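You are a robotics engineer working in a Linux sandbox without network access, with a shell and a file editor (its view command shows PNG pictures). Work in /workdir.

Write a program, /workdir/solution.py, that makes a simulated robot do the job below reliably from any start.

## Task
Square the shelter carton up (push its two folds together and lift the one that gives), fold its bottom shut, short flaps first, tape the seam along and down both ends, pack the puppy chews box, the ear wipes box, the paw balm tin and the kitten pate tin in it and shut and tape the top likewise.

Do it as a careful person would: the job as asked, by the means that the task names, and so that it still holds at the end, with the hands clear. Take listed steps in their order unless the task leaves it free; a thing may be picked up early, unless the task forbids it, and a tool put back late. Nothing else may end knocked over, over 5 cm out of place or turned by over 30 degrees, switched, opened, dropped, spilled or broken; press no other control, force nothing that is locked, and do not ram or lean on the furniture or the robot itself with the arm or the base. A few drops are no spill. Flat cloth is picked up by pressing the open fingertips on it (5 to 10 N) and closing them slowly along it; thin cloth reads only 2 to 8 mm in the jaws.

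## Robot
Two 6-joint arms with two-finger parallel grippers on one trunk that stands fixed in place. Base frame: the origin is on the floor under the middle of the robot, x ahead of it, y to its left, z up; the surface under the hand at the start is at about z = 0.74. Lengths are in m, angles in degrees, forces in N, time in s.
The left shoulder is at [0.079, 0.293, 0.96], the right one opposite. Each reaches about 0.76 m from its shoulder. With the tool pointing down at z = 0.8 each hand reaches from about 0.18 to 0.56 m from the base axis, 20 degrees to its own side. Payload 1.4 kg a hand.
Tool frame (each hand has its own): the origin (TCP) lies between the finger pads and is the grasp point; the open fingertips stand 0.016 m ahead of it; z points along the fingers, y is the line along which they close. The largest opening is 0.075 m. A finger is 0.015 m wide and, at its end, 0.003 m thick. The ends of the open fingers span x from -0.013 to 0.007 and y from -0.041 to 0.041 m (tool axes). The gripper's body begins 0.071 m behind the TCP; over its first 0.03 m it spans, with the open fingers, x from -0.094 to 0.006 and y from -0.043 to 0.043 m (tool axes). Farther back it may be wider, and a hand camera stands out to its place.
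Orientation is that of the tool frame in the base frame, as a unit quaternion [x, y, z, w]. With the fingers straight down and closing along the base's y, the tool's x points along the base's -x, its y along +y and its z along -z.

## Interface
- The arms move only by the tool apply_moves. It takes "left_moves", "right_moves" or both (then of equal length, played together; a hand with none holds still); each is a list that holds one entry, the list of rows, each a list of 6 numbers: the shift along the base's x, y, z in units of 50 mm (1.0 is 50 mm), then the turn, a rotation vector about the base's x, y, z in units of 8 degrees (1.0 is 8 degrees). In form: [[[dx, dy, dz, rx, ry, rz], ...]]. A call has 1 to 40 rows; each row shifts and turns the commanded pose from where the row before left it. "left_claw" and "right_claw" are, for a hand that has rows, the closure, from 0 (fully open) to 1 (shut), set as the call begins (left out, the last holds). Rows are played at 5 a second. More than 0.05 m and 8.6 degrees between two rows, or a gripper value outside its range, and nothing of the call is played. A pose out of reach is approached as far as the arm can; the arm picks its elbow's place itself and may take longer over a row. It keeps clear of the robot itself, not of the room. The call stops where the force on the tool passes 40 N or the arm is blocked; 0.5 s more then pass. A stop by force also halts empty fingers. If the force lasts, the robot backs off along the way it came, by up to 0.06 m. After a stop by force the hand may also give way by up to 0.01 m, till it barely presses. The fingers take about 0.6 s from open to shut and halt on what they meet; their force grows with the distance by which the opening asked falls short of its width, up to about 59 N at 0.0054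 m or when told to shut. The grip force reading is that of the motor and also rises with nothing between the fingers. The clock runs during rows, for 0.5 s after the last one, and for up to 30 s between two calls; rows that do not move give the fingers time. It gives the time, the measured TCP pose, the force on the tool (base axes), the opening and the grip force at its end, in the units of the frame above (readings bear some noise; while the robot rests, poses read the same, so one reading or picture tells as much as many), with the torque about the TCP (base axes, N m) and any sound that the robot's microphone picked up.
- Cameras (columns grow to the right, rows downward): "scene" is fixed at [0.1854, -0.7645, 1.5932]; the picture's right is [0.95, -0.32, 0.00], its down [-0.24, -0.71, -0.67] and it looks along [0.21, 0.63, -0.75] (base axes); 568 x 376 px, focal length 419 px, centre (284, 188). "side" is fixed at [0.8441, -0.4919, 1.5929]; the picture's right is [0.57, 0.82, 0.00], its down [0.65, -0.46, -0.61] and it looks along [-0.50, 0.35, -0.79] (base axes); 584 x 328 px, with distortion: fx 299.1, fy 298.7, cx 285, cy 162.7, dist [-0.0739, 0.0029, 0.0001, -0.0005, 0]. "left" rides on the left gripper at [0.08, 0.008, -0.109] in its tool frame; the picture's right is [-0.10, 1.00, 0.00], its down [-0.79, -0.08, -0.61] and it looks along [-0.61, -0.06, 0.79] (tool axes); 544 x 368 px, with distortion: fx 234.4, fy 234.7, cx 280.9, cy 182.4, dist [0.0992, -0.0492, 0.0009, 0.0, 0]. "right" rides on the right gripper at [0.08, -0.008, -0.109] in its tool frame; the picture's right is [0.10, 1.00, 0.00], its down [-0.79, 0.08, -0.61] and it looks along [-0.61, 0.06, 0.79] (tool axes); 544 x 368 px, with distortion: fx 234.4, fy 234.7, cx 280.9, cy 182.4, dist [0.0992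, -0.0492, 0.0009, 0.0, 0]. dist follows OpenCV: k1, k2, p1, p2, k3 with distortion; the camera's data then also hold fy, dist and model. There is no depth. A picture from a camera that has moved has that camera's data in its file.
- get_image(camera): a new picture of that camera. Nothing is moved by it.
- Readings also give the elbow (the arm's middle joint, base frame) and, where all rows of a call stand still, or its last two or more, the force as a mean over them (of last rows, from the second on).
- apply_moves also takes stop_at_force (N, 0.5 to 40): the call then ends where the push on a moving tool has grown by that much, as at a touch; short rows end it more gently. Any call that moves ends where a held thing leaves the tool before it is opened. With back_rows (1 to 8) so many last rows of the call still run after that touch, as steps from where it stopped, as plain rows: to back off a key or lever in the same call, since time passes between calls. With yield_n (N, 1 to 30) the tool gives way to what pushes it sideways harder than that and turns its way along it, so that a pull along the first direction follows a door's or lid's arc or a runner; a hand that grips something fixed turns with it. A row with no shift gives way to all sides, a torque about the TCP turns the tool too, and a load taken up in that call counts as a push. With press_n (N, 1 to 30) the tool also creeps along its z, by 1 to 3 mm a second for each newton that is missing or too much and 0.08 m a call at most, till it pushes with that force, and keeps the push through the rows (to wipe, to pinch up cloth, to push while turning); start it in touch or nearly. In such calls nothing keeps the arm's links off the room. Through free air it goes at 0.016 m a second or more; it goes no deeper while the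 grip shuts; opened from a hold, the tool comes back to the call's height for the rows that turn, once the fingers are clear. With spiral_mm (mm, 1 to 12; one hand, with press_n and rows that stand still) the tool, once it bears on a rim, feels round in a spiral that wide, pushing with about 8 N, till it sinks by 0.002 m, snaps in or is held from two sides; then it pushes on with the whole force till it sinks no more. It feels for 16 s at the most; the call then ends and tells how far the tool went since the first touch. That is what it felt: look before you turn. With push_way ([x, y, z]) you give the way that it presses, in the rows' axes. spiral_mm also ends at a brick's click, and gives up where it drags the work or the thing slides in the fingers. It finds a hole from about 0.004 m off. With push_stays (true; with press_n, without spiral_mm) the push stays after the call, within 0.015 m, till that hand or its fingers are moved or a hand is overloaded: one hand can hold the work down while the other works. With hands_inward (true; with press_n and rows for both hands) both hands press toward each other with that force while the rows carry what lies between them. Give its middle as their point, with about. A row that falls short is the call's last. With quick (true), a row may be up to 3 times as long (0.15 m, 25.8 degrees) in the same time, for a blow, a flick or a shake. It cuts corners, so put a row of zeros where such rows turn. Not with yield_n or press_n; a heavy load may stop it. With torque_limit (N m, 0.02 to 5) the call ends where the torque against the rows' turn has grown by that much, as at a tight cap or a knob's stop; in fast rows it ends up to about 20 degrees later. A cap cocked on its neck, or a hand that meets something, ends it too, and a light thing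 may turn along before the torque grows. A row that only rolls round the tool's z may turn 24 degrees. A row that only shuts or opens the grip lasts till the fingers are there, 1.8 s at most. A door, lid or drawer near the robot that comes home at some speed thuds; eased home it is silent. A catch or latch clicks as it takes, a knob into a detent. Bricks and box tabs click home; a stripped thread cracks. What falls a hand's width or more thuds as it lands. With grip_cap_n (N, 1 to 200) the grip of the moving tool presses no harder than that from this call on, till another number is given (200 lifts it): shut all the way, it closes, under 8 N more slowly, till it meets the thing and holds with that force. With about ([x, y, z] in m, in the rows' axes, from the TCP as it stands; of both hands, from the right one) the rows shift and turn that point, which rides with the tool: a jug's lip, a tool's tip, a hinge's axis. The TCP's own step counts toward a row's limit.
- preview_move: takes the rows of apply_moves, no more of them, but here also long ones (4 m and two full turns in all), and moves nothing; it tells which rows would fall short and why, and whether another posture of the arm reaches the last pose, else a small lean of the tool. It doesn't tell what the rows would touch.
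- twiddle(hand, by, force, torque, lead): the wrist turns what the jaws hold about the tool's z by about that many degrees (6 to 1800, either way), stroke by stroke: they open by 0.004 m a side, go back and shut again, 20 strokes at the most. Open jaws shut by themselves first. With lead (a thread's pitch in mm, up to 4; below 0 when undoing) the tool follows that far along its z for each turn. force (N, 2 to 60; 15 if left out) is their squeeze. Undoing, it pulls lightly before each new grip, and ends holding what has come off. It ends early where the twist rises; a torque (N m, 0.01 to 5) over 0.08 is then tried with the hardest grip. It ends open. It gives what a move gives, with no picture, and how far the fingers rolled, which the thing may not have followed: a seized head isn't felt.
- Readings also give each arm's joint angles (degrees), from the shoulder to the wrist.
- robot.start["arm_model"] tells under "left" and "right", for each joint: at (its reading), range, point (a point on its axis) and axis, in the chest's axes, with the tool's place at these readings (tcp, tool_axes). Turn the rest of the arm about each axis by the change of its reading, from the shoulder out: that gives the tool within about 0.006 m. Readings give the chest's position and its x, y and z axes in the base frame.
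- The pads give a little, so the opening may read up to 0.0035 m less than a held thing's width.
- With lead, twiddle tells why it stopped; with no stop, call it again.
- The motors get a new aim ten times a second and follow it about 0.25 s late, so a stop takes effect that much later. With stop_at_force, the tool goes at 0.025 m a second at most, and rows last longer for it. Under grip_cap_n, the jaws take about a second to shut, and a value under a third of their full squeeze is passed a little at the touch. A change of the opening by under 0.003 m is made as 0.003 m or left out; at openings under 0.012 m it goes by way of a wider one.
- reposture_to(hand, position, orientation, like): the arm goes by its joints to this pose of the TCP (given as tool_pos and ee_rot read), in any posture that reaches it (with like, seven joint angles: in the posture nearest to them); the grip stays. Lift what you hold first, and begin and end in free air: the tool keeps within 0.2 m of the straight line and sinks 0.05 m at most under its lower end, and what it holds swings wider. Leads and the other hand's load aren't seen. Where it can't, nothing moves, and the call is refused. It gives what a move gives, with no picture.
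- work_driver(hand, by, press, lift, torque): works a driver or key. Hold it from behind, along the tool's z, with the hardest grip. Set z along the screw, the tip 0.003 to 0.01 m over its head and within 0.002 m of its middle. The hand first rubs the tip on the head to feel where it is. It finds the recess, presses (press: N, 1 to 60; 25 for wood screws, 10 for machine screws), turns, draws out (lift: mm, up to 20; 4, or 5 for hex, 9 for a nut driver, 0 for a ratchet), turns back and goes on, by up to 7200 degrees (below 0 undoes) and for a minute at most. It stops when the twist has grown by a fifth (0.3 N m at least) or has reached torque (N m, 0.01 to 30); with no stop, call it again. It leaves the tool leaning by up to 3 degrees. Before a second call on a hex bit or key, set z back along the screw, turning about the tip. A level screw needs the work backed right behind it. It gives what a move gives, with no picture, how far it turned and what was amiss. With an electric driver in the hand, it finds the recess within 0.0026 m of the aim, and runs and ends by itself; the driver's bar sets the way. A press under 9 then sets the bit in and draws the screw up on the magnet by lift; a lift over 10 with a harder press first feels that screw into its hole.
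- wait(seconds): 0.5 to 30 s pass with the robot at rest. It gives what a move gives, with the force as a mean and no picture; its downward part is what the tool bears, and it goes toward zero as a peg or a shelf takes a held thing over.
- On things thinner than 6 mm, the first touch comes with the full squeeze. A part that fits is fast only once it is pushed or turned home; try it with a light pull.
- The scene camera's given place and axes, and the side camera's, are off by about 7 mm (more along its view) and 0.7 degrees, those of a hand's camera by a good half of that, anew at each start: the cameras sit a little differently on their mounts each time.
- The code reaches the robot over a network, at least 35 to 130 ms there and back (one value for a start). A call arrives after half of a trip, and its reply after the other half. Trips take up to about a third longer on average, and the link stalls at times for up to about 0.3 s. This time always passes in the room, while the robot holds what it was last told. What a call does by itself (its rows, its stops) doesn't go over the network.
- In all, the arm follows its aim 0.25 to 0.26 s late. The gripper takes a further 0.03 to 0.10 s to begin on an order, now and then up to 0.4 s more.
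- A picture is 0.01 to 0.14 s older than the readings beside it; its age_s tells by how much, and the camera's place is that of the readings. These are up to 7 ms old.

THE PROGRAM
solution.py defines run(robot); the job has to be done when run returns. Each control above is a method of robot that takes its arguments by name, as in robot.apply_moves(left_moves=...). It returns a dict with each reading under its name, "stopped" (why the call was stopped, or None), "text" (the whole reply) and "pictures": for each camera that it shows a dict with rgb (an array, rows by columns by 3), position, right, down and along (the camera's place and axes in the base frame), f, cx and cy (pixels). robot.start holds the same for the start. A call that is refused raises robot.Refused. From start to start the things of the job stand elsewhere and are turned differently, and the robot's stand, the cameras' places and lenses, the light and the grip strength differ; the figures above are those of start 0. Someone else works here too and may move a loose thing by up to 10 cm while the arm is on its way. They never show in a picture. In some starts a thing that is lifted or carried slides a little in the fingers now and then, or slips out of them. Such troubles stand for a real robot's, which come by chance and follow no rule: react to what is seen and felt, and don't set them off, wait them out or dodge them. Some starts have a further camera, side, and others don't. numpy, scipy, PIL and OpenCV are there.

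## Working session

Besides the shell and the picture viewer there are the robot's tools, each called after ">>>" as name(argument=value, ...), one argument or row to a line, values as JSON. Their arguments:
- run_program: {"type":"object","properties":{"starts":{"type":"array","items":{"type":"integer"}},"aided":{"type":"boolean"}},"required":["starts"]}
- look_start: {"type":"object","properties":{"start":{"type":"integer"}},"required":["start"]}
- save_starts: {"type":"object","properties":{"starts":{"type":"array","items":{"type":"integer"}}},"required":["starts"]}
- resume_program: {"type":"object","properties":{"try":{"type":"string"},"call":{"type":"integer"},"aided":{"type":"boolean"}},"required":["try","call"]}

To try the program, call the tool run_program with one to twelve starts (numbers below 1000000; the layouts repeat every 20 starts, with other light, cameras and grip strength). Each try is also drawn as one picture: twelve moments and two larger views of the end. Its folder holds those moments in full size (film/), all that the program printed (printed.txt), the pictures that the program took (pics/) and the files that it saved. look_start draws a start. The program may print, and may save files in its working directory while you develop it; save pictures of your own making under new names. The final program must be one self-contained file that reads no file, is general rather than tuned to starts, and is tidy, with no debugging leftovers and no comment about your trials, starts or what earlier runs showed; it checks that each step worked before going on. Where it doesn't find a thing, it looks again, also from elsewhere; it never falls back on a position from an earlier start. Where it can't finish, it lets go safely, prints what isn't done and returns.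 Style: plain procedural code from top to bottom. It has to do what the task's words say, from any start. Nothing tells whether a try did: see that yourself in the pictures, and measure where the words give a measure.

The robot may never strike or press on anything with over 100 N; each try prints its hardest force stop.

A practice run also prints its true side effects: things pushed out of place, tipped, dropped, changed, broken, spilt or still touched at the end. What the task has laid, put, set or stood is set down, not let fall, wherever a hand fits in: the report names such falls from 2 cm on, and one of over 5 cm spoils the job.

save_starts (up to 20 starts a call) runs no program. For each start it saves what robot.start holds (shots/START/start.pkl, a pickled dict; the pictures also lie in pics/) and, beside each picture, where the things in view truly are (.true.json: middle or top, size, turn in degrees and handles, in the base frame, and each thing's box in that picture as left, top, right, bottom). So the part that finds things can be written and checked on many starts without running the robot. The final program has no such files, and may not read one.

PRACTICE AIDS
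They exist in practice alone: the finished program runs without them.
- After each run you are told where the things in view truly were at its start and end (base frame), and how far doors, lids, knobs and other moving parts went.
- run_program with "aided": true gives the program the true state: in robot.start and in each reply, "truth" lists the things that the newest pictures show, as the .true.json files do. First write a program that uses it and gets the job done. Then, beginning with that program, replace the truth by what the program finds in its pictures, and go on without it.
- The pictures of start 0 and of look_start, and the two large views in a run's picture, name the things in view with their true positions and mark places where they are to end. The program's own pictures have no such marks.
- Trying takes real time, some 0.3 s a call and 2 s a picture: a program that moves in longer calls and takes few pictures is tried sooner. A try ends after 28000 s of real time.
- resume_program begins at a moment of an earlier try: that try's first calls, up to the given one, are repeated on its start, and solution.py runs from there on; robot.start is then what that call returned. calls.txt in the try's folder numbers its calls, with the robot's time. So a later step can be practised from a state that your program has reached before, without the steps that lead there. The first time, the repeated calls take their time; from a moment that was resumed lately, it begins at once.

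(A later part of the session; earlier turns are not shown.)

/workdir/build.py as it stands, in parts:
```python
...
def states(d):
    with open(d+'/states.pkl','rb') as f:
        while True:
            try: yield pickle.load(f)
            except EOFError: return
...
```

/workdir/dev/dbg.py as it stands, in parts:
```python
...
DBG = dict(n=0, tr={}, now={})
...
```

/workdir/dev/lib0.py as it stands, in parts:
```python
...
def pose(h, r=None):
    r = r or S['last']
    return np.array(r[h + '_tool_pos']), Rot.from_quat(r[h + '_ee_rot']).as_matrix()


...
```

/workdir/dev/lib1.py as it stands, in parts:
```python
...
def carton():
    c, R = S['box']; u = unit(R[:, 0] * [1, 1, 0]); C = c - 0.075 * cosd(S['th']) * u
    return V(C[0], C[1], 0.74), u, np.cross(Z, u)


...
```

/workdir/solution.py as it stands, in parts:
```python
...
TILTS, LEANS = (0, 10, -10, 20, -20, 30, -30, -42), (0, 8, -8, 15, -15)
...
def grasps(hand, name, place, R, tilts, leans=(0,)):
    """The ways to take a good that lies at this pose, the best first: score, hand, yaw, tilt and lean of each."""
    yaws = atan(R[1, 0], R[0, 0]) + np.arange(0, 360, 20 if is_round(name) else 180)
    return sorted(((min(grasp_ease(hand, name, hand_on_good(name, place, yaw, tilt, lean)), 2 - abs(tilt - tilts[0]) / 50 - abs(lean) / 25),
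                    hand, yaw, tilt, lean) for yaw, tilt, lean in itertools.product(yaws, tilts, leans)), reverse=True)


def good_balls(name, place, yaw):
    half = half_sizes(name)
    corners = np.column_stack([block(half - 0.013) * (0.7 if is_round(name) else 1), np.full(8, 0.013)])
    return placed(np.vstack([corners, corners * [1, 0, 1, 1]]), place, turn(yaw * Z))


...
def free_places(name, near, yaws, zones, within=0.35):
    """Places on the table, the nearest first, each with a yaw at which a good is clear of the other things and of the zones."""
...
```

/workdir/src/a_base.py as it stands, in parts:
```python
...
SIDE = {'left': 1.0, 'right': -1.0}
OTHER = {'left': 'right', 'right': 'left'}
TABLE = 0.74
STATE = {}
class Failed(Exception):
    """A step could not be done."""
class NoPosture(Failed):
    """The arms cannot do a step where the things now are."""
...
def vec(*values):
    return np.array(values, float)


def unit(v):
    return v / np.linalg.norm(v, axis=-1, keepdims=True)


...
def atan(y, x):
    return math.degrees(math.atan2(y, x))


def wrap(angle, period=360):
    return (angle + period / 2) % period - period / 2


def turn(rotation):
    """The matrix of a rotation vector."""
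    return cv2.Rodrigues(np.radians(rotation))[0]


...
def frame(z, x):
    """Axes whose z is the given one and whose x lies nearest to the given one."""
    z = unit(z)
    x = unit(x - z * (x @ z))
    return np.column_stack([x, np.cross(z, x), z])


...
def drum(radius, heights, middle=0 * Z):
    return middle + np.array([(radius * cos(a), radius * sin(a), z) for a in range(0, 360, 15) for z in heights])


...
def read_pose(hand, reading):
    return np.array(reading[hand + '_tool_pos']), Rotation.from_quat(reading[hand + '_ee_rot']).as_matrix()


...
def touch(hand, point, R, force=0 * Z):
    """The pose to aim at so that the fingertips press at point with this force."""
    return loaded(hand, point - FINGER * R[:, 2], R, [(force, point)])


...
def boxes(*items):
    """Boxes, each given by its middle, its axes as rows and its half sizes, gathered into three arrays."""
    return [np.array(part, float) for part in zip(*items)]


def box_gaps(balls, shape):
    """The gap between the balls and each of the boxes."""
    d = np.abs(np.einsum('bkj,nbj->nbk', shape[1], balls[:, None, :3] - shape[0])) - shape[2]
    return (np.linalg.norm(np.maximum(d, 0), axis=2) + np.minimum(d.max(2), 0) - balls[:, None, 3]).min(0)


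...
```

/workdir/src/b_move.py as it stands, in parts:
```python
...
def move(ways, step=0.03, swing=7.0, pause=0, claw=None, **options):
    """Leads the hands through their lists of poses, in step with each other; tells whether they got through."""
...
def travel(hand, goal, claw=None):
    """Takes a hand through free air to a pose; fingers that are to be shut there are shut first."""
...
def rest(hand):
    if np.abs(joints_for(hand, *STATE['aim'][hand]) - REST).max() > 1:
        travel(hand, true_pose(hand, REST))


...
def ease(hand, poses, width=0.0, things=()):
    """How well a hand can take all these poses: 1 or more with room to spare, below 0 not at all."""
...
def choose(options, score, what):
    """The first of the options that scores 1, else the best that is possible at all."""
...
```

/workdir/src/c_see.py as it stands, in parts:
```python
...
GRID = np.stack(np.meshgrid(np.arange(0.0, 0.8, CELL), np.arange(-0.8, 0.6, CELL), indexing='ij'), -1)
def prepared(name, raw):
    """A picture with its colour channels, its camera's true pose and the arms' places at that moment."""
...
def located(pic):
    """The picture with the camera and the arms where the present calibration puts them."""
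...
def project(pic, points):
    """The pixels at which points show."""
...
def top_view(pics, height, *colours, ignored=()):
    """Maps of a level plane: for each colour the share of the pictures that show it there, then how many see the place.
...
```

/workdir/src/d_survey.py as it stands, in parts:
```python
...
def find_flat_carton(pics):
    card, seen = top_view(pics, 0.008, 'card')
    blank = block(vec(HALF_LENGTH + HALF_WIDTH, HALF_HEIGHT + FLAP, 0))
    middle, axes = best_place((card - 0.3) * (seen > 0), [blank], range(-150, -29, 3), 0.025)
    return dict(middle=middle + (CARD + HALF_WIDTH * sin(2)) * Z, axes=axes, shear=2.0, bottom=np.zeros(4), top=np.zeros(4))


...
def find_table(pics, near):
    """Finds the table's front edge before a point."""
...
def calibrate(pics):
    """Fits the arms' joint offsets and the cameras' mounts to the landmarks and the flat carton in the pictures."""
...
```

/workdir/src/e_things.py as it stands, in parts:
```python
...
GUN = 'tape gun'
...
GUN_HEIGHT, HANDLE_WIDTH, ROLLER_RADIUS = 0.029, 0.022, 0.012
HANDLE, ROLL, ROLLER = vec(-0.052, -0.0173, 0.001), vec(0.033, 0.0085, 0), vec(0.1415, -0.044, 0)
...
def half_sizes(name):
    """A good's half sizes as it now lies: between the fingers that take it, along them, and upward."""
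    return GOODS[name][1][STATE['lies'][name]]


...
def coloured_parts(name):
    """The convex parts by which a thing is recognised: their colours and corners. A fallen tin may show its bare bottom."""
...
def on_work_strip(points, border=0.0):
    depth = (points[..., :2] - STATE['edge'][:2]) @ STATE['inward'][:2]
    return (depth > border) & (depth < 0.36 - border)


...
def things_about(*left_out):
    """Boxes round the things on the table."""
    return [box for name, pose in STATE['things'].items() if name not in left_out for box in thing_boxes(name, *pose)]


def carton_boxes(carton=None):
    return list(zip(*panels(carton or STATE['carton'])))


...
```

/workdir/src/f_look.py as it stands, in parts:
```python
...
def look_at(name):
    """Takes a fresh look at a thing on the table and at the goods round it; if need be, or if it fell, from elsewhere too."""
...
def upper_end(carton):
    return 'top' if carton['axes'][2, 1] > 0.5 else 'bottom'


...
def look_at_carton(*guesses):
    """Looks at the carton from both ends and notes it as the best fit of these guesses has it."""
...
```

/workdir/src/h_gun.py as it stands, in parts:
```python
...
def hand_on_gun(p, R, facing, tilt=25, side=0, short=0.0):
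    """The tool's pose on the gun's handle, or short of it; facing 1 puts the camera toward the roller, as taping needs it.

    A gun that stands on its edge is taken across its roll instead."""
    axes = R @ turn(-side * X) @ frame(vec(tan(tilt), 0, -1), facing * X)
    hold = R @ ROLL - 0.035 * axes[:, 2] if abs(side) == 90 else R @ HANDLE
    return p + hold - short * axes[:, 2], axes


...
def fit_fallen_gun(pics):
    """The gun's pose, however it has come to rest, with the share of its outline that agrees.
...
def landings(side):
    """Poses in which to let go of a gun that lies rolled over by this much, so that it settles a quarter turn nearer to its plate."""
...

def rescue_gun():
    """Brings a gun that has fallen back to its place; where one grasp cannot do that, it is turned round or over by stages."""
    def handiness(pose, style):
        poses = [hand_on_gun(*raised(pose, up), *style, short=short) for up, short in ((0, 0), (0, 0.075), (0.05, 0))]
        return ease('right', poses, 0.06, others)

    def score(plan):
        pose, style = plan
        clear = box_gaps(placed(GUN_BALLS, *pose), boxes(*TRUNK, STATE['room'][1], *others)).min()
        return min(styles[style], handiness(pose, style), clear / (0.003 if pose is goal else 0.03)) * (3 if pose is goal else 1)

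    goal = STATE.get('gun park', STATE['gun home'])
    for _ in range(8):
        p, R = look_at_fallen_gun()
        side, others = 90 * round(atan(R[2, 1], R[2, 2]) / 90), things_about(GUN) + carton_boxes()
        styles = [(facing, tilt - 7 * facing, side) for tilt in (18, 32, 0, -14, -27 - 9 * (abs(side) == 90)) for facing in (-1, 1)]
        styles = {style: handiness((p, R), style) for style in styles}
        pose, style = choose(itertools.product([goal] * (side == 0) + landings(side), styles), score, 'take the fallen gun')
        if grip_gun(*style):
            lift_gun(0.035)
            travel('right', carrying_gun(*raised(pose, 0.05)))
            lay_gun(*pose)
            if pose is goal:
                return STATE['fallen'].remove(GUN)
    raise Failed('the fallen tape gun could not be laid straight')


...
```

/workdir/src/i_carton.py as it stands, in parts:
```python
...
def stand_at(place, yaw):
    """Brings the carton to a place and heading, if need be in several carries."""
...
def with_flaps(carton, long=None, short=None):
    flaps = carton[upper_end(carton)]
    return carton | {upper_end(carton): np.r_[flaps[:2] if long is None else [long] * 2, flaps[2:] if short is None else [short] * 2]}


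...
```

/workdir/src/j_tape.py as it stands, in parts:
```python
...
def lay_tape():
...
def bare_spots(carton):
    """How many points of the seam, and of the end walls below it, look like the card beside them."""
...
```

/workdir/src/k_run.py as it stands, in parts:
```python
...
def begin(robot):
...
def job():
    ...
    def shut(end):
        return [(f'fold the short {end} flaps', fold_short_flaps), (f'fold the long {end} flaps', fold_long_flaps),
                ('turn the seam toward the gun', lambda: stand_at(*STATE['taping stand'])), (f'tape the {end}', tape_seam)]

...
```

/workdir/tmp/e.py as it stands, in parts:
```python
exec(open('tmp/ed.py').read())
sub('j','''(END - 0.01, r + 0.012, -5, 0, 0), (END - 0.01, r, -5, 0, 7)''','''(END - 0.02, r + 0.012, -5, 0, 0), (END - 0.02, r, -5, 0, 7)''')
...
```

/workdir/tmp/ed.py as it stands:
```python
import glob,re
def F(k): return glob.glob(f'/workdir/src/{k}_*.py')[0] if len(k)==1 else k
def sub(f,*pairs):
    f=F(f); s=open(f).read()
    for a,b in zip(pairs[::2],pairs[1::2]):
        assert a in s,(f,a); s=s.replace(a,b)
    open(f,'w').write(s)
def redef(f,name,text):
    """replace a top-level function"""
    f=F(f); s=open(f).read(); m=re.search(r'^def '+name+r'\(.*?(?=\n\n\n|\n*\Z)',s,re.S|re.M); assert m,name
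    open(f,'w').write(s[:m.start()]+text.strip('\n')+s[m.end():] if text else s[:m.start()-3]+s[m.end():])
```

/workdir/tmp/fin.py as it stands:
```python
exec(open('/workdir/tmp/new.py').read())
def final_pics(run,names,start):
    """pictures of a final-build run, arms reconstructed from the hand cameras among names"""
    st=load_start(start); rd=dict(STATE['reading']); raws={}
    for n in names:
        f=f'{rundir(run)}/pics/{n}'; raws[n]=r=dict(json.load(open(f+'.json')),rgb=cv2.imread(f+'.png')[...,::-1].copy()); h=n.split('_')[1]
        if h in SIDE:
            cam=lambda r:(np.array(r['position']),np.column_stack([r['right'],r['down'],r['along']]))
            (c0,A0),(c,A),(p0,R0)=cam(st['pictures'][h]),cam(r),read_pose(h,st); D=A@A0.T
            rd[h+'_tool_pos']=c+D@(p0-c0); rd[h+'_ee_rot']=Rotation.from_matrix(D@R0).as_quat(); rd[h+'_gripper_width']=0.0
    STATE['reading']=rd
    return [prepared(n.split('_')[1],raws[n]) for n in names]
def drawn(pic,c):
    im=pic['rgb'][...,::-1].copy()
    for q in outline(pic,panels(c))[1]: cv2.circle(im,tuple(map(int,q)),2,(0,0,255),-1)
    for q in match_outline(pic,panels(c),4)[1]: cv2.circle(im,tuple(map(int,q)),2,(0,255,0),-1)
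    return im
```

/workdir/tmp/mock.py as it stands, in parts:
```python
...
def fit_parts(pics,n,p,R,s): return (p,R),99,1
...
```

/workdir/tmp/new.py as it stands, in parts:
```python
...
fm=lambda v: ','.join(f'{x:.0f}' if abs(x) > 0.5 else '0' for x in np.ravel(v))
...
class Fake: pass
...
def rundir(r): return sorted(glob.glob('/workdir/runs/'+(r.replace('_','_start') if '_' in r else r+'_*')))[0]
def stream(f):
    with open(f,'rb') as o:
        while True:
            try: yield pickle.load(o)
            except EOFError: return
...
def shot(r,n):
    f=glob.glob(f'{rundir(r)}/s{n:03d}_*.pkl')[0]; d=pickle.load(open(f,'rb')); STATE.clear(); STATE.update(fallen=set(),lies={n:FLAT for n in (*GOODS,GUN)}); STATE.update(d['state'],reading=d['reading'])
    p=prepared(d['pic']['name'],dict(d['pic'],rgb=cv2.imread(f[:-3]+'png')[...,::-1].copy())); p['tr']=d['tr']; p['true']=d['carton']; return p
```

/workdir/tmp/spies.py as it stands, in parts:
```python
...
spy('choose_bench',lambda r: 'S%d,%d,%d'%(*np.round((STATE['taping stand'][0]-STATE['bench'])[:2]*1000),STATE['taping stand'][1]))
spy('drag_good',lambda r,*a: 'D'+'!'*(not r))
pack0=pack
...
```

```bash
cd /workdir; ls runs/103_start605/pics | grep png | head -24 | tr '\n' ' '; echo; ls runs/103_start605/pics | grep png | tail -62 | sed 's/.png//' | tr '\n' ' '; ls dev | tr '\n' ' '
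```

```text
000_left.png 000_right.png 000_scene.png 000_side.png 006_left.png 008_left.png 010_left.png 013_left.png 015_left.png 018_left.png 020_left.png 022_left.png 028_right.png 030_right.png 033_right.png 035_right.png 038_right.png 040_right.png 042_right.png 045_right.png 047_scene.png 048_side.png 051_left.png 054_left.png 
col.py dbg.py drops.py e1.py e10.py e11.py e12.py e13.py e14.py e15.py e16.py e17.py e18.py e19.py e2.py e20.py e21.py e22.py e23.py e24.py e25.py e3.py e4.py e5.py e6.py e7.py e8.py e9.py find.py fit.py gun.py kin.py lib0.py lib1.py n.py sq.py st.py trav.py vis.py x1.py x2.py x_carry.py x_ends.py x_fall.py x_gun.py x_pic.py x_short.py 
```

```bash
cd /workdir && cat dev/drops.py; cat > tmp/f605.py <<'E'
exec(open('/workdir/tmp/fin.py').read())
run='103_605'
if not os.path.exists('tmp/st605.pkl'):
    r=Fake(); r.start=st=load_start(5); 
    for n in ('left','right','scene','side'):
        f=f'{rundir(run)}/pics/000_{n}'; st['pictures'][n]=dict(json.load(open(f+'.json')),rgb=cv2.imread(f+'.png')[...,::-1].copy())
    load_start=lambda s: st
    begin(r); pics=[prepared(n,raw) for n,raw in st['pictures'].items()]; STATE['carton']=find_flat_carton(pics); find_table(pics,STATE['carton']['middle'])
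    names=sorted(os.path.basename(f)[:-4] for f in glob.glob(rundir(run)+'/pics/*.png'))[4:22]
    pics=[final_pics(run,[n],5)[0] for n in names]
    print(calibrate(pics),STATE['carton']['middle']); find_table([located(p) for p in pics],STATE['carton']['middle'])
    pickle.dump(({k:v for k,v in STATE.items() if k!='robot'},st),open('tmp/st605.pkl','wb'))
S,st=pickle.load(open('tmp/st605.pkl','rb')); STATE.update(S); load_start=lambda s: st
STATE['carton']=dict(middle=vec(0.413,-0.183,0.792),axes=turn(-53*Z)@turn(90*X),shear=90.,bottom=np.full(4,90.),top=np.full(4,90.)); STATE['things'][GUN]=vec(0.4,-0.5,0.8),np.eye(3)
def draw_gun(pic,pose):
    im=pic['rgb'][...,::-1].copy()
    for _,c in coloured_parts(GUN)+[('amber', drum(0.05, (-0.024, 0.024), ROLL))]:
        cv2.polylines(im,[cv2.convexHull(project(pic,c@pose[1].T+pose[0]).astype(np.int32))],True,(0,255,0),1)
    return im
if __name__=='__main__':
  rows=[]
  for names in (['507_right','510_right','513_right','514_scene'],['522_right','525_right','527_right','528_scene']):
    pics=[final_pics(run,[n],5)[0] for n in names]
    (p,R),share=fit_fallen_gun(pics); print(fm(p*1000),round(atan(R[1,0],R[0,0])),round(atan(R[2,1],R[2,2])),round(share,2))
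    rows.append(np.hstack([cv2.resize(draw_gun(pic,(p,R)),(480,325)) for pic in pics[:3]]))
  cv2.imwrite('tmp/m.png',np.vstack(rows))
E
time python3 tmp/f605.py
```

```text
def say_fallen(r, pics):
    (p, R), share = r; t = DBG['tr']['red tape gun']
    return f"fallen {share:.2f} {fm(p * 1000)} yaw{atan(R[1, 0], R[0, 0]):.0f} side{atan(R[2, 1], R[2, 2]):.0f} up{np.degrees(np.arcsin(R[2, 0])):.0f} | true {fm(np.array(t['centre']) * 1000)} yaw{t['yaw']:.0f} tilt{t.get('tilt', 0)}"
spy('fit_fallen_gun', say_fallen); spy('grip_gun', lambda r, *a: (len(a) > 1 or not r) and f'grip {a} {r}')
spy('lay_gun', lambda r, p, R: f"laid {fm(p * 1000)} yaw{atan(R[1, 0], R[0, 0]):.0f} side{atan(R[2, 1], R[2, 2]):.0f}")
def drop(share):
    stand_at(*STATE['taping stand']); take_gun(1); lift_gun(0.06)
    way = route('right', rolling(STATE['carton'], *READY), 0); k = max(1, int(share * len(way)))
    move({'right': way[:k]}, step=0.045, swing=8.4); note(f"DROP {share:.2f} at {fm(gun_in_hand()[0] * 1000)}")
    try: grip('right', 0.3)
    except Slipped: recover_load()
    attempt(lambda: None)
def EXTRA():
    attempt(lambda: None)
    dice = np.random.default_rng(int(STATE['reading']['clock'] * 10) + SEED)
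    for _ in range(DROPS): drop(dice.uniform(0.45, 1.1))
0.7515541264737406 [ 0.3825 -0.2527  0.7461]
396,-536,763 120 -178 0.51
402,-555,765 132 -176 0.47
real	0m24.764s
user	0m38.088s
sys	0m0.638s
```

View /workdir/tmp/m.png

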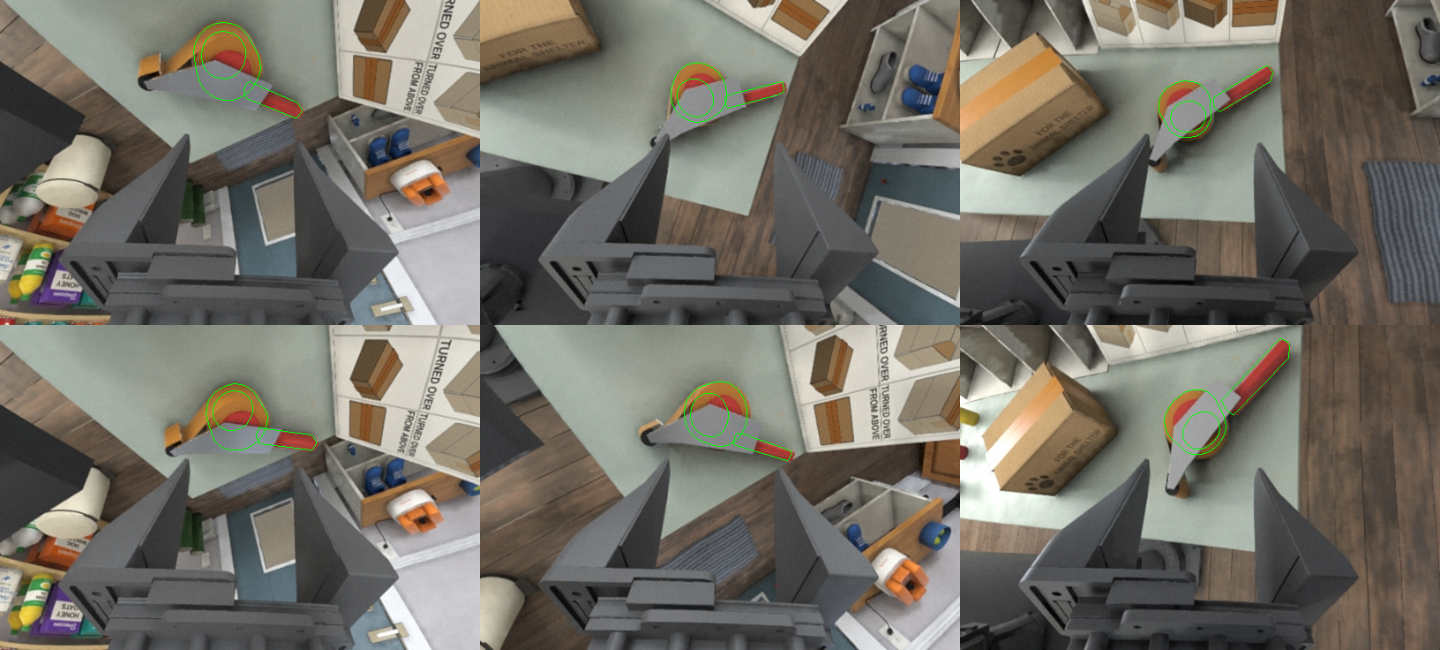

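```bash
cd /workdir && cat > tmp/f605b.py <<'E'
__name__='x'
exec(open('/workdir/tmp/f605.py').read())
pics=[final_pics(run,[n],5)[0] for n in ['507_right','510_right','513_right','514_scene']]
(p,R),share=fit_fallen_gun(pics)
xs,ys=np.meshgrid(np.arange(-0.17,0.17,0.0004),np.arange(0.07,-0.07,-0.0004)); out=[]
for pic in pics[:3]:
    pts=np.stack([xs,ys,np.full(xs.shape,-0.029)],-1)@R.T+p; q=project(pic,pts).astype(np.float32)
    im=cv2.remap(pic['rgb'][...,::-1].copy(),q[...,0],q[...,1],cv2.INTER_CUBIC)
    for x in np.arange(-0.16,0.17,0.02):
        c=int((x+0.17)/0.0004); im[::4,c]=(255,0,0); cv2.putText(im,f'{x*1000:.0f}',(c-10,12),0,0.35,(0,0,0))
    for y in np.arange(-0.06,0.07,0.02):
        r=int((0.07-y)/0.0004); im[r,::4]=(255,0,0); cv2.putText(im,f'{y*1000:.0f}',(0,r),0,0.35,(0,0,0))
    out.append(im)
cv2.imwrite('tmp/m.png',np.vstack(out[::2]))
E
python3 tmp/f605b.py
```

```text
(no output)
```

View /workdir/tmp/m.png

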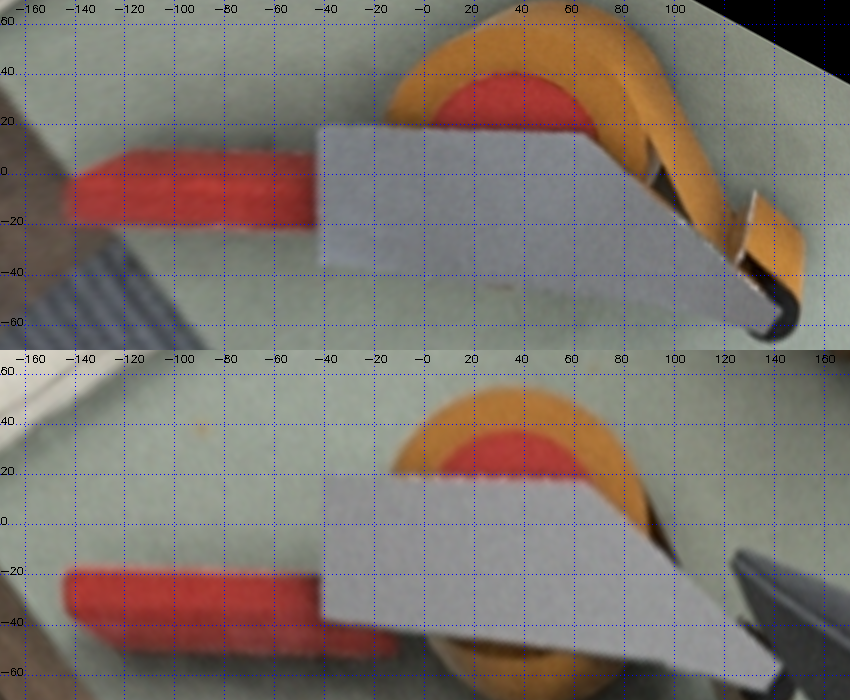

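```bash
cd /workdir && sed -n 120,160p dev/dbg.py | cut -c1-260; grep -n "get_image" runs/103_start605/calls.txt | tail -38 | head -8 | tr '\n' ';'; grep -n "DROP" -A4 runs/09[3-7]_*/sum.txt runs/099_*/sum.txt 2>/dev/null | grep "DROP\|fallen" | cut -c6-150 | head -30
```

```text
    """true minus believed: along the gun at its middle; sideways at handle, middle, roller"""
    c, h = R.T @ (t['centre'] - p), R.T @ (t['handles'][0] - p)
    return vec(c[0], c[1], h[2], c[2], c[2] + (c[2] - h[2]) * 0.1415 / (c[0] - h[0])) * 1000
gauge0 = gauge_gun
def gauge_gun():
    was = gun_in_hand(); gauge0(); t = DBG['tr']['red tape gun']; note(f"   {DBG['n']} gauge {fm(gun_off(*was, t))} -> {fm(gun_off(*gun_in_hand(), t))}")
def say_roller(e, right, up):
    t, c = DBG['now'].get('red tape gun'), DBG.get('carton'); p, R = gun_in_hand()
    if t and c and 'handles' in t:
        o = gun_off(p, R, t); q = p + R @ (ROLLER + o[[0, 1, 4]] / 1000)
        log(f"##    roller {fm(vec(right, up) * 1000)} err {fm(e * 1000)} true {fm(np.array([*seam_axes(c), Z]) @ (q - seam_point(c, right, 0, up)) * 1000)} trim {fm(STATE['trim'] * 1000)} felt {fm(STATE['felt'] * 1000)}")
spy('roller_error', say_roller)
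FIRST, LAST, RESUME, EXTRA = 0, 99, None, None
def run(robot):
    robot = Proxy(robot)
    if RESUME:
        options = pickle.loads(base64.b64decode(RESUME))
        _, DBG['n'], state = min(options, key=lambda o: abs(o[0] - robot.start['clock'])); STATE.update(state, robot=robot, reading=robot.start); STATE.setdefault('fallen', set()); STATE.setdefault('lies', {n: FLAT for n in (*GOODS, GUN)}); STATE.setdefault('d
    else: begin(robot)
    try:
        for k, (name, f) in list(enumerate(job()))[FIRST:LAST + 1]:
            with open('states.pkl', 'ab') as o: pickle.dump((DBG['n'], k, plain_state()), o)
            log(f"## {k} {name} @{DBG['n']} t{STATE['reading']['clock']:.0f}"); print(f"[{k}@{DBG['n']}]", end='', file=open('sum.txt', 'a')); attempt(f)
        with open('states.pkl', 'ab') as o: pickle.dump((DBG['n'], LAST + 1, plain_state()), o)
        if EXTRA: EXTRA()
        note(f"END @{DBG['n']} t{STATE['reading']['clock']:.0f}")
    except Exception as e:
        note(f"FAIL @{DBG['n']} {e!r} " + '<'.join(x.name + ':' + str(x.lineno) for x in traceback.extract_tb(e.__traceback__)[-1:0:-1] if x.name != 'g'))
418:418 855.9 s get_image;420:420 863.0 s get_image;422:422 870.1 s get_image;462:462 969.2 s get_image;464:464 973.9 s get_image;465:465 974.0 s get_image;469:469 983.1 s get_image;472:472 986.1 s get_image;093_start415/sum.txt:1:DROP 0.49 at 369,-525,886
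093_start415/sum.txt-4-   207 fallen 0.70 440,-610,773 yaw132 side1 up1 | true 448,-607,769 yaw132 tilt0
093_start415/sum.txt-5-FAIL @207 NoPosture('no posture to take the fallen gun') choose:458<rescue_gun:1562<attempt:2275<drop:2467<EXTRA:2470
094_start415/sum.txt:1:DROP 0.49 at 368,-526,885
094_start415/sum.txt-4-   207 fallen 0.69 456,-540,771 yaw124 side2 up2 | true 463,-538,769 yaw123 tilt0
094_start415/sum.txt:10:DROP 0.57 at 354,-526,888
094_start415/sum.txt-13-   258 fallen 0.70 445,-551,793 yaw145 side-90 up22 | true 453,-547,789 yaw146 tilt90
094_start415/sum.txt-14-FAIL @258 NoPosture('no posture to take the fallen gun') choose:458<rescue_gun:1563<attempt:2276<drop:2468<EXTRA:2471
096_start420/sum.txt:3:[2@55][3@55][4@65][5@106][6@128][7@139][8@151]DROP 0.77 at 384,-541,868
096_start420/sum.txt-6-   195 fallen 0.62 391,-532,829 yaw137 side-89 up-48 | true 399,-532,827 yaw136 tilt90
096_start420/sum.txt:14:DROP 0.52 at 384,-524,865
096_start420/sum.txt-17-   254 fallen 0.70 448,-549,774 yaw71 side3 up-1 | true 457,-551,769 yaw72 tilt0
096_start420/sum.txt:20:DROP 0.81 at 378,-543,868
096_start420/sum.txt-23-   288 fallen 0.62 388,-530,829 yaw148 side-88 up-47 | true 396,-531,827 yaw147 tilt90
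096_start420/sum.txt:31:DROP 0.63 at 383,-528,867
096_start420/sum.txt-34-   347 fallen 0.66 478,-517,772 yaw120 side3 up0 | true 488,-517,769 yaw120 tilt0
096_start420/sum.txt-35-FAIL @347 NoPosture('no posture to take the fallen gun') choose:458<rescue_gun:1566<attempt:2279<drop:2469<EXTRA:2473
096_start422/sum.txt:3:[2@55][3@55][4@65][5@105][6@127][7@138][8@150]DROP 0.95 at 500,-378,1012
096_start422/sum.txt-7-   194 fallen 0.74 504,-509,794 yaw82 side-92 up21 | true 506,-515,789 yaw81 tilt90
096_start425/sum.txt:3:[2@55][3@55][4@55][5@96][6@118][7@129][8@141]DROP 0.60 at 348,-529,879
096_start425/sum.txt-6-   185 fallen 0.61 373,-509,826 yaw108 side-90 up-48 | true 378,-509,827 yaw107 tilt90
096_start425/sum.txt:13:DROP 0.53 at 352,-530,880
096_start425/sum.txt-16-   236 fallen 0.64 356,-523,827 yaw105 side-88 up-48 | true 361,-523,827 yaw104 tilt90
096_start425/sum.txt:23:DROP 0.61 at 351,-532,882
096_start425/sum.txt-26-   287 fallen 0.67 442,-628,788 yaw118 side-92 up28 | true 451,-628,784 yaw118 tilt90
096_start425/sum.txt-27-FAIL @287 NoPosture('no posture to take the fallen gun') choose:458<rescue_gun:1566<attempt:2279<drop:2469<EXTRA:2473
096_start426/sum.txt:5:[5@120][6@142][7@153][8@165]DROP 1.04 at 456,-388,1033
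096_start426/sum.txt-8-   209 fallen 0.48 401,-627,770 yaw74 side-180 up6 | true 393,-626,767 yaw75 tilt174
096_start426/sum.txt-9-   216 fallen 0.30 387,-675,775 yaw75 side-176 up16 | true 393,-626,767 yaw75 tilt174
096_start429/sum.txt:4:[5@105][6@127][7@138][8@150]DROP 0.49 at 472,-517,858
```

```bash
cd /workdir && cat > tmp/e1.py <<'E'
exec(open('tmp/ed.py').read())
sub('h',"""    A gun that stands on its edge is taken across its roll instead.\"\"\"
""","""    A gun that stands on its edge is taken across its roll instead, and one that lies plate up is taken behind the plate.\"\"\"
""","""    hold = R @ ROLL - 0.035 * axes[:, 2] if abs(side) == 90 else R @ HANDLE
""","""    hold = {0: R @ HANDLE, 90: R @ ROLL - 0.035 * axes[:, 2], 180: R @ (HANDLE - [0.028, 0, 0.006])}[abs(side)]
""","""        styles = {style: handiness((p, R), style) for style in styles}
        pose, style = choose(itertools.product([goal] * (side == 0) + landings(side), styles), score, 'take the fallen gun')
""","""        styles = {style: handiness((p, R), style) for style in styles if abs(side) < 180 or style[0] == 1 or style[1] > 10}
        try:
            pose, style = choose(itertools.product([goal] * (side == 0) + landings(side), styles), score, 'take the fallen gun')
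        except NoPosture:
            drag_gun(p, R)
            continue
""","""def rescue_gun():
""","""def drag_gun(p, R):
    \"\"\"Draws a fallen gun nearer under the shut fingertips, which press on its roll; one that stands on edge may topple.\"\"\"
    start = p + R @ ROLL + (GUN_HEIGHT if abs(R[2, 2]) > 0.7 else 0.05) * Z
    home, axes = STATE['gun home']
    end = vec(*(home + axes @ ROLL)[:2], start[2]) - 0.06 * STATE['inward']
    if not drag(['right'], start, end, things_about(GUN) + carton_boxes()):
        raise NoPosture('the fallen tape gun is out of reach')


def rescue_gun():
""")
redef('g','drag_good','''def drag(hands, start, end, others):
    """Presses the shut fingertips of the handiest hand on a point and draws it to another; tells whether one could."""
    def way(hand, yaw, tilt):
        axes, pull = turn(yaw * Z) @ turn(tilt * X) @ frame(-Z, Y), 2 * unit(end - start) - 5 * Z
        return [touch(hand, point + up * Z, axes, force) for point, up, force in
                ((start, 0.04, 0 * Z), (start, 0.002, 0 * Z), (start, 0, -5 * Z), (end, 0, pull), (end, 0.002, 0 * Z), (end, 0.04, 0 * Z))]

    score, hand, *style = max((min(ease(style[0], way(*style), things=others), 2 - abs(style[2]) / 40), *style)
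                              for style in itertools.product(hands, range(0, 360, 30), TILTS))
    if score > 0.3:
        rest(OTHER[hand])
        travel(hand, way(hand, *style)[0], claw=1)
        move({hand: way(hand, *style)[1:]}, step=0.01)
    return score > 0.3


def drag_good(name):
    """Drags a good to where a hand can take it well; tells whether there was a way to try."""
    (start, R), others = STATE['things'][name], things_about(name) + carton_boxes()
    yaw, shape, top = atan(R[1, 0], R[0, 0]), boxes(*others, *STATE['room'][1:]), half_sizes(name)[2] * Z
    for place, _ in free_places(name, start, [yaw], (), 0.12):
        passed = np.vstack([good_balls(name, point, yaw) for point in np.linspace(start, place, 5)[1:]])
        if (np.linalg.norm(place - start) > 0.025 and box_gaps(passed, shape).min() > 0.003
                and any(grasps(hand, name, place, R, TILTS)[0][0] > 1 for hand in SIDE) and drag(SIDE, start + top, place + top, others)):
            STATE['things'][name] = place, R
            look_at(name)
            return True
    return False
''')
redef('j','tape_seam','''def is_shut(carton):
    return carton[upper_end(carton)][:2].min() > 75


def is_taped():
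    """Whether the flaps have been pressed shut and stay so, with tape all along the seam."""
    if is_shut(STATE['carton']):
        look_at_carton(STATE['carton'], with_flaps(STATE['carton'], long=50.0))
    return is_shut(STATE['carton']) and bare_spots(STATE['carton']) < 2


def tape_seam():
    for _ in range(3):
        if is_taped():
            return
        stand_at(*STATE['taping stand'])
        lay_tape()
    if not is_taped():
        if not is_shut(STATE['carton']):
            raise Failed('the tape does not hold the flaps')
        print(f"The tape holds the {upper_end(STATE['carton'])} shut, but part of the seam still looks bare.")
''')
E
python3 tmp/e1.py; cat > tmp/mk605.py <<'E'
__name__='x'
exec(open('/workdir/tmp/f605.py').read())
old=[e for e in stream(rundir('100_525')+'/states.pkl')][-1][2]
s=dict(old); s.update({k:STATE[k] for k in ('arms','mounts','edge','inward','carton')}); s.update(things={GUN:(vec(0.4,-0.5,0.81),np.eye(3))},fallen={GUN},load=None)
pickle.dump((465,19,s),open(rundir(run)+'/states.pkl','wb'))
print({k:fm(old[k][0]*1000) for k in ('gun home','gun park')}, old['carton']['axes'].round(2).tolist(), STATE['carton']['axes'].round(2).tolist())
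E
python3 tmp/mk605.py; cat > dev/aim0.py <<'E'

attempt0 = attempt
def attempt(step):
    if not DBG.get('aimed'):
        DBG['aimed'] = True; STATE['aim'] = {hand: read_pose(hand, STATE['reading']) for hand in SIDE}; STATE['doubt'] = {hand: 1 for hand in SIDE}
    return attempt0(step)
SEED, DROPS = 0, 0
E
python3 build.py 20 dev/drops.py dev/aim0.py from=103_605 step=19
```

```text
{'gun home': '379,-583,769', 'gun park': '379,-614,769'} [[0.61, -0.0, -0.79], [-0.79, -0.0, -0.61], [0.0, 1.0, -0.0]] [[0.6, 0.0, -0.8], [-0.8, 0.0, -0.6], [0.0, 1.0, 0.0]]
resume 103_start605 call 465
```

>>> resume_program(
  try="103_start605",
  call=465,
  aided=true,
)

```text
start 605: the program ran to its end; ended at 1033 s after 33 calls; force stops 0; side effects: none; picture: runs/104_start605/film.png
truly, at the start (base frame, m): shelter carton middle [0.391, -0.176, 0.742], turned -95.0 degrees; puppy chews box middle [0.329, 0.032, 0.757], turned 178.0 degrees; shelter carton inside top [0.347, -0.172, 0.818], turned -95.0 degrees; ear wipes box middle [0.45, 0.142, 0.753], turned -89.0 degrees; paw balm tin middle [0.562, 0.003, 0.755], turned 87.0 degrees; kitten pate tin middle [0.532, 0.102, 0.757], turned 172.0 degrees; keeper cap middle [0.372, 0.438, 0.749], turned -102.0 degrees; treat tube middle [0.337, 0.3, 0.781], turned -92.0 degrees; shelter carton front bottom flap middle [0.303, -0.169, 0.742], turned to 0.0 degrees (shut 90.0, open 0.0); shelter carton left bottom flap middle [0.31, -0.134, 0.748], turned to 0.0 degrees (shut 90.0, open 0.0); shelter carton left wall middle [0.394, -0.141, 0.748], turned to 2.0 degrees (shut 90.0, open 0.0); shelter carton back bottom flap middle [0.29, -0.318, 0.751], turned to 0.0 degrees (shut 90.0, open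 0.0); shelter carton back wall middle [0.378, -0.326, 0.751], turned to 178.0 degrees (shut 90.0, open 0.0); treat tube middle [0.446, 0.286, 0.781], turned -89.0 degrees; shelter carton front top flap middle [0.48, -0.184, 0.742], turned to 0.0 degrees (shut 90.0, open 0.0); shelter carton left top flap middle [0.479, -0.149, 0.748], turned to 0.0 degrees (shut 90.0, open 0.0)
truly, at the end (base frame, m): shelter carton middle [0.475, -0.137, 0.792], turned -53.0 degrees; puppy chews box middle [0.416, -0.121, 0.764], turned 34.0 degrees; shelter carton inside top [0.413, -0.182, 0.748], turned -53.0 degrees; ear wipes box middle [0.471, -0.194, 0.76], turned -144.0 degrees; paw balm tin middle [0.368, -0.172, 0.762], turned 117.0 degrees; kitten pate tin middle [0.41, -0.218, 0.763], turned 88.0 degrees; red tape gun middle [0.426, -0.512, 0.789], turned -142.0 degrees; keeper cap middle [0.372, 0.438, 0.749], turned -102.0 degrees; treat tube middle [0.337, 0.3, 0.781], turned -92.0 degrees; shelter carton back top flap middle [0.383, -0.207, 0.843], turned to 90.3 degrees (shut 90.0, open 0.0); shelter carton right top flap middle [0.457, -0.242, 0.839], turned to 90.8 degrees (shut 90.0, open 0.0); shelter carton back wall middle [0.352, -0.229, 0.792], turned to 90.6 degrees (shut 90.0, open 0.0); forked post middle [0.403, 0.77, 0.749], turned -1.0 degrees; spinner base middle [0.518, 0.531, 0.756], turned -95.0 degrees; shelter carton right wall middle [0.48, -0.273, 0.792], turned to 89.4 degrees (shut 90.0, open 0.0); treat tube middle [0.446, 0.286, 0.781], turned -89.0 degrees
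truly, parts that move: shelter carton front bottom flap turns from 90 (shut) to 0 (open) degrees: 0 at the start, 0 to 90.4 on the way, 90 at the end; shelter carton left bottom flap turns from 90 (shut) to 0 (open) degrees: 0 at the start, 0 to 154.9 on the way, 89.7 at the end; shelter carton left wall turns from 90 (shut) to 0 (open) degrees: 2 at the start, 2 to 135 on the way, 89.4 at the end; shelter carton back bottom flap turns from 90 (shut) to 0 (open) degrees: 0 at the start, 0 to 90.4 on the way, 90 at the end; shelter carton back wall turns from 90 (shut) to 0 (open) degrees: 178 at the start, 45 to 178 on the way, 90.6 at the end; shelter carton front top flap turns from 90 (shut) to 0 (open) degrees: 0 at the start, -2.9 to 90.4 on the way, 90.4 at the end; shelter carton left top flap turns from 90 (shut) to 0 (open) degrees: 0 at the start, 0 to 138.6 on the way, 90.5 at the end; shelter carton back top flap turns from 90 (shut) to 0 (open) degrees: 0 at the start, -0.3 to 90.4 on the way, 90.3 at the end
```

```bash
cd /workdir; cut -c1-200 runs/104_start605/sum.txt; ls runs/104_start605/*.png | xargs -n1 basename | tr '\n' ' '
```

```text
[19@465]   477 fallen 0.46 395,-537,767 yaw120 side-176 up4 | true 398,-535,767 yaw122 tilt176
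   482 grip (1, -7, -180) True
   *488 lay_gun tape moved 24,21,-12
   488 laid 399,-551,805 yaw-139 side-108
   498 fallen 0.44 563,-414,750 yaw36 side105 up-27 | true 426,-512,789 yaw-142 tilt90
FAIL @498 NoPosture('the fallen tape gun is out of reach') drag_gun:1567<rescue_gun:1590<attempt:2314<attempt:2516
film.png s470_right.png s473_right.png s476_right.png s477_scene.png s491_right.png s494_right.png s497_right.png s498_scene.png 
```

```bash
cd /workdir && cat > tmp/fg2.py <<'E'
exec(open('/workdir/tmp/new.py').read())
def draw_gun(pic,pose):
    im=pic['rgb'][...,::-1].copy()
    for _,c in coloured_parts(GUN)+[('amber', drum(0.05, (-0.024, 0.024), ROLL))]:
        cv2.polylines(im,[cv2.convexHull(project(pic,c@pose[1].T+pose[0]).astype(np.int32))],True,(0,255,0),1)
    return im
pics=[shot('104_605',n) for n in (491,494,497,498)]
(p,R),share=fit_fallen_gun(pics)
ims=[cv2.resize(draw_gun(pic,(p,R)),(480,325)) for pic in pics]
cv2.imwrite('tmp/m.png',np.vstack([np.hstack(ims[:2]),np.hstack(ims[2:])]))
cloud=[]
for height in np.arange(-0.07, 0.28, 0.01):
    red, seen = top_view(pics, height, 'red', ignored=carton_boxes())
    handle = (red * seen > 0.5 + 0.6 * seen) & on_work_strip(GRID, -0.1) & (GRID[..., 1] < 0.15)
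    cloud += [(*cell, TABLE + height) for cell in GRID[handle]]
    if handle.any(): print(round(height,2),handle.sum(),fm(GRID[handle].min(0)*1000),fm(GRID[handle].max(0)*1000))
print(np.median(cloud,0),np.linalg.eigh(np.cov(np.transpose(cloud)))[1][:, 2]); print(pics[0]['tr']['red tape gun'])
E
python3 tmp/fg2.py
```

```text
-0.07 71 505,-465 585,-405
-0.06 84 500,-470 580,-405
-0.05 97 495,-470 575,-405
-0.04 103 490,-475 570,-410
-0.03 112 480,-480 565,-410
-0.02 124 475,-480 565,-410
-0.01 133 470,-485 560,-410
0.0 134 465,-485 555,-415
0.01 136 455,-490 550,-415
0.02 132 455,-495 540,-415
0.03 132 450,-495 535,-420
0.04 128 445,-500 530,-425
0.05 125 440,-505 525,-430
0.06 116 435,-505 520,-435
0.07 104 435,-505 510,-435
0.08 94 430,-505 505,-440
0.09 78 425,-505 500,-445
0.1 55 420,-500 490,-450
0.11 34 420,-500 480,-455
0.12 9 420,-500 460,-470
0.13 2 420,-500 420,-495
[ 0.5   -0.455  0.76 ] [-0.5535 -0.2469  0.7954]
{'name': 'red tape gun', 'centre': [0.426, -0.512, 0.789], 'size': [0.307, 0.125, 0.058], 'yaw': -142.0, 'tilt': 90, 'foot_top_z': [0.676, 0.903], 'handles': [[0.499, -0.455, 0.772]]}
```

View /workdir/tmp/m.png

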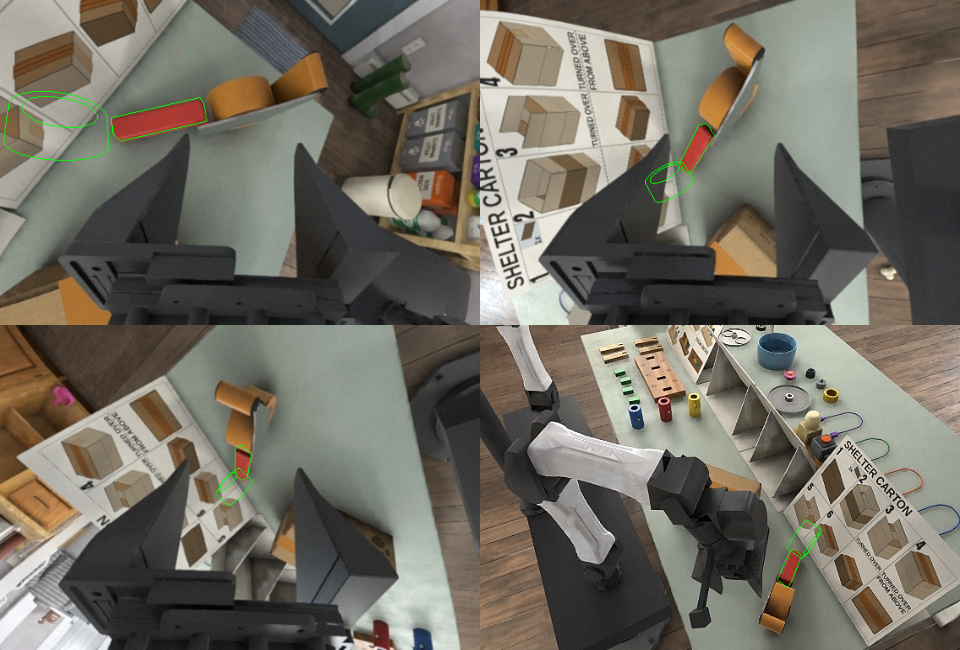

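```bash
cd /workdir && cat > tmp/e1.py <<'E'
exec(open('tmp/ed.py').read())
redef('h','fit_fallen_gun','''def fit_fallen_gun(pics):
    """The gun's pose, however it has come to rest, with the share of its outline that agrees.

    Its red handle gives a line, in space or just above the table; the gun is tried both ways along it and at every roll about it."""
    cloud, fits = np.zeros((0, 3)), [(STATE['things'][GUN], 0.0)]
    for height in np.arange(-0.07, 0.28, 0.01):
        red, seen = top_view(pics, height, 'red', ignored=carton_boxes())
        cells = GRID[(red * seen > 0.5 + 0.6 * seen) & on_work_strip(GRID, -0.1) & (GRID[..., 1] < 0.15)]
        cloud = np.vstack([cloud, np.insert(cells, 2, TABLE + height, 1)])
    parts = coloured_parts(GUN) + [('amber', drum(0.05, (-0.024, 0.024), ROLL))]
    for handle in (cloud, cloud[np.abs(cloud[:, 2] - TABLE - GUN_HEIGHT) < 0.015]):
        if len(handle) >= 30:
            middle, line = np.median(handle, 0), np.linalg.eigh(np.cov(handle.T))[1][:, 2]
            for way, side in itertools.product((line, -line), range(0, 360, 45)):
                R = frame(np.cross(way, Z), way) @ turn(side * X)
                end = middle + np.percentile((handle - middle) @ way, 2) * way
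                fits.append(fit_parts(pics, parts, end - R @ [-0.15, -0.0173, 0], R, vec(0.03, 0.03, 0.03, 30, 20, 20))[::2])
    return max(fits, key=lambda fit: fit[1] * ((fit[0][0] + fit[0][1] @ ROLL)[2] > TABLE + 0.01))
''')
E
python3 tmp/e1.py; cat > tmp/fg3.py <<'E'
exec(open('/workdir/tmp/new.py').read())
import re
from multiprocessing import Pool
jobs=[]
for f in sorted(glob.glob('/workdir/runs/09[2-9]_*/sum.txt')+glob.glob('/workdir/runs/10[0-9]_*/sum.txt')):
    for l in open(f):
        m=re.match(r'\s+(\d+) fallen (.*)',l)
        if m: jobs.append((f.split('/')[-2].replace('start',''),int(m[1]),m[2]))
def job(j):
    r,n,txt=j
    ns=[int(os.path.basename(f)[1:4]) for f in sorted(glob.glob(rundir(r)+'/s[0-9]*.pkl'))]; ns=[k for k in ns if k<=n][-4:]
    pics=[shot(r,k) for k in ns]; STATE['things'].setdefault(GUN,(vec(.4,-.5,.8),np.eye(3)))
    t0=time.time(); (p,R),share=fit_fallen_gun(pics); t=pics[-1]['tr']['red tape gun']
    return f"{r} {n} was {txt[:4]} now {share:.2f} off {np.linalg.norm(p-t['centre'])*1000:.0f} yaw {wrap(atan(R[1,0],R[0,0])-t['yaw']):.0f} side {atan(R[2,1],R[2,2]):.0f}/{t.get('tilt',0)} {time.time()-t0:.0f}s"
with Pool(2) as P: print('\n'.join(P.map(job,jobs)))
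E
time OMP_NUM_THREADS=1 python3 tmp/fg3.py
```

```text
093_415 207 was 0.70 now 0.71 off 9 yaw 0 side 1/0 9s
094_415 207 was 0.69 now 0.70 off 7 yaw 1 side 3/0 9s
094_415 224 was 0.64 now 0.64 off 6 yaw -0 side -1/0 9s
094_415 258 was 0.70 now 0.71 off 10 yaw -1 side -90/90 8s
095_415 263 was 0.22 now 0.57 off 7 yaw -2 side -116/106 8s
095_415 270 was 0.30 now 0.40 off 32 yaw 9 side -132/106 9s
095_415 277 was 0.17 now 0.49 off 28 yaw 6 side -131/106 8s
096_420 195 was 0.62 now 0.62 off 8 yaw 1 side -89/90 6s
096_420 213 was 0.35 now 0.67 off 8 yaw 1 side -1/0 9s
096_420 220 was 0.64 now 0.64 off 8 yaw 0 side -1/0 8s
096_420 254 was 0.70 now 0.70 off 11 yaw -1 side 3/0 8s
096_420 288 was 0.62 now 0.62 off 9 yaw 1 side -88/90 6s
096_420 306 was 0.35 now 0.66 off 8 yaw 1 side -1/0 9s
096_420 313 was 0.64 now 0.64 off 8 yaw 0 side -1/0 8s
096_420 347 was 0.66 now 0.67 off 10 yaw -0 side 3/0 9s
096_422 194 was 0.74 now 0.74 off 7 yaw 1 side -92/90 9s
096_422 201 was 0.31 now 0.58 off 9 yaw -0 side -91/90 9s
096_422 208 was 0.26 now 0.58 off 8 yaw 1 side -112/90 7s
096_425 185 was 0.61 now 0.61 off 5 yaw 1 side -90/90 9s
096_425 202 was 0.66 now 0.68 off 9 yaw 1 side 0/0 9s
096_425 236 was 0.64 now 0.64 off 5 yaw 1 side -88/90 7s
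096_425 253 was 0.68 now 0.69 off 8 yaw 0 side 0/0 9s
096_425 287 was 0.67 now 0.67 off 10 yaw -0 side -92/90 8s
096_426 209 was 0.48 now 0.48 off 8 yaw -1 side -180/174 8s
096_426 216 was 0.30 now 0.48 off 9 yaw -0 side -177/174 8s
096_426 223 was 0.43 now 0.43 off 8 yaw -0 side 179/174 7s
096_429 194 was 0.73 now 0.73 off 6 yaw 0 side 2/0 8s
096_433 185 was 0.63 now 0.64 off 4 yaw -0 side -93/90 8s
096_433 203 was 0.72 now 0.73 off 9 yaw 1 side 0/0 8s
096_433 237 was 0.75 now 0.75 off 7 yaw 0 side 3/0 8s
096_433 244 was 0.67 now 0.71 off 7 yaw 1 side 2/0 8s
097_426 210 was 0.50 now 0.50 off 8 yaw -1 side -179/174 8s
104_605 498 was 0.44 now 0.66 off 8 yaw 0 side -91/90 9s
real	2m25.063s
user	4m13.299s
sys	0m11.734s
```

```bash
cd /workdir && python3 build.py 20 dev/drops.py dev/aim0.py from=103_605 step=19
```

```text
resume 103_start605 call 465
```

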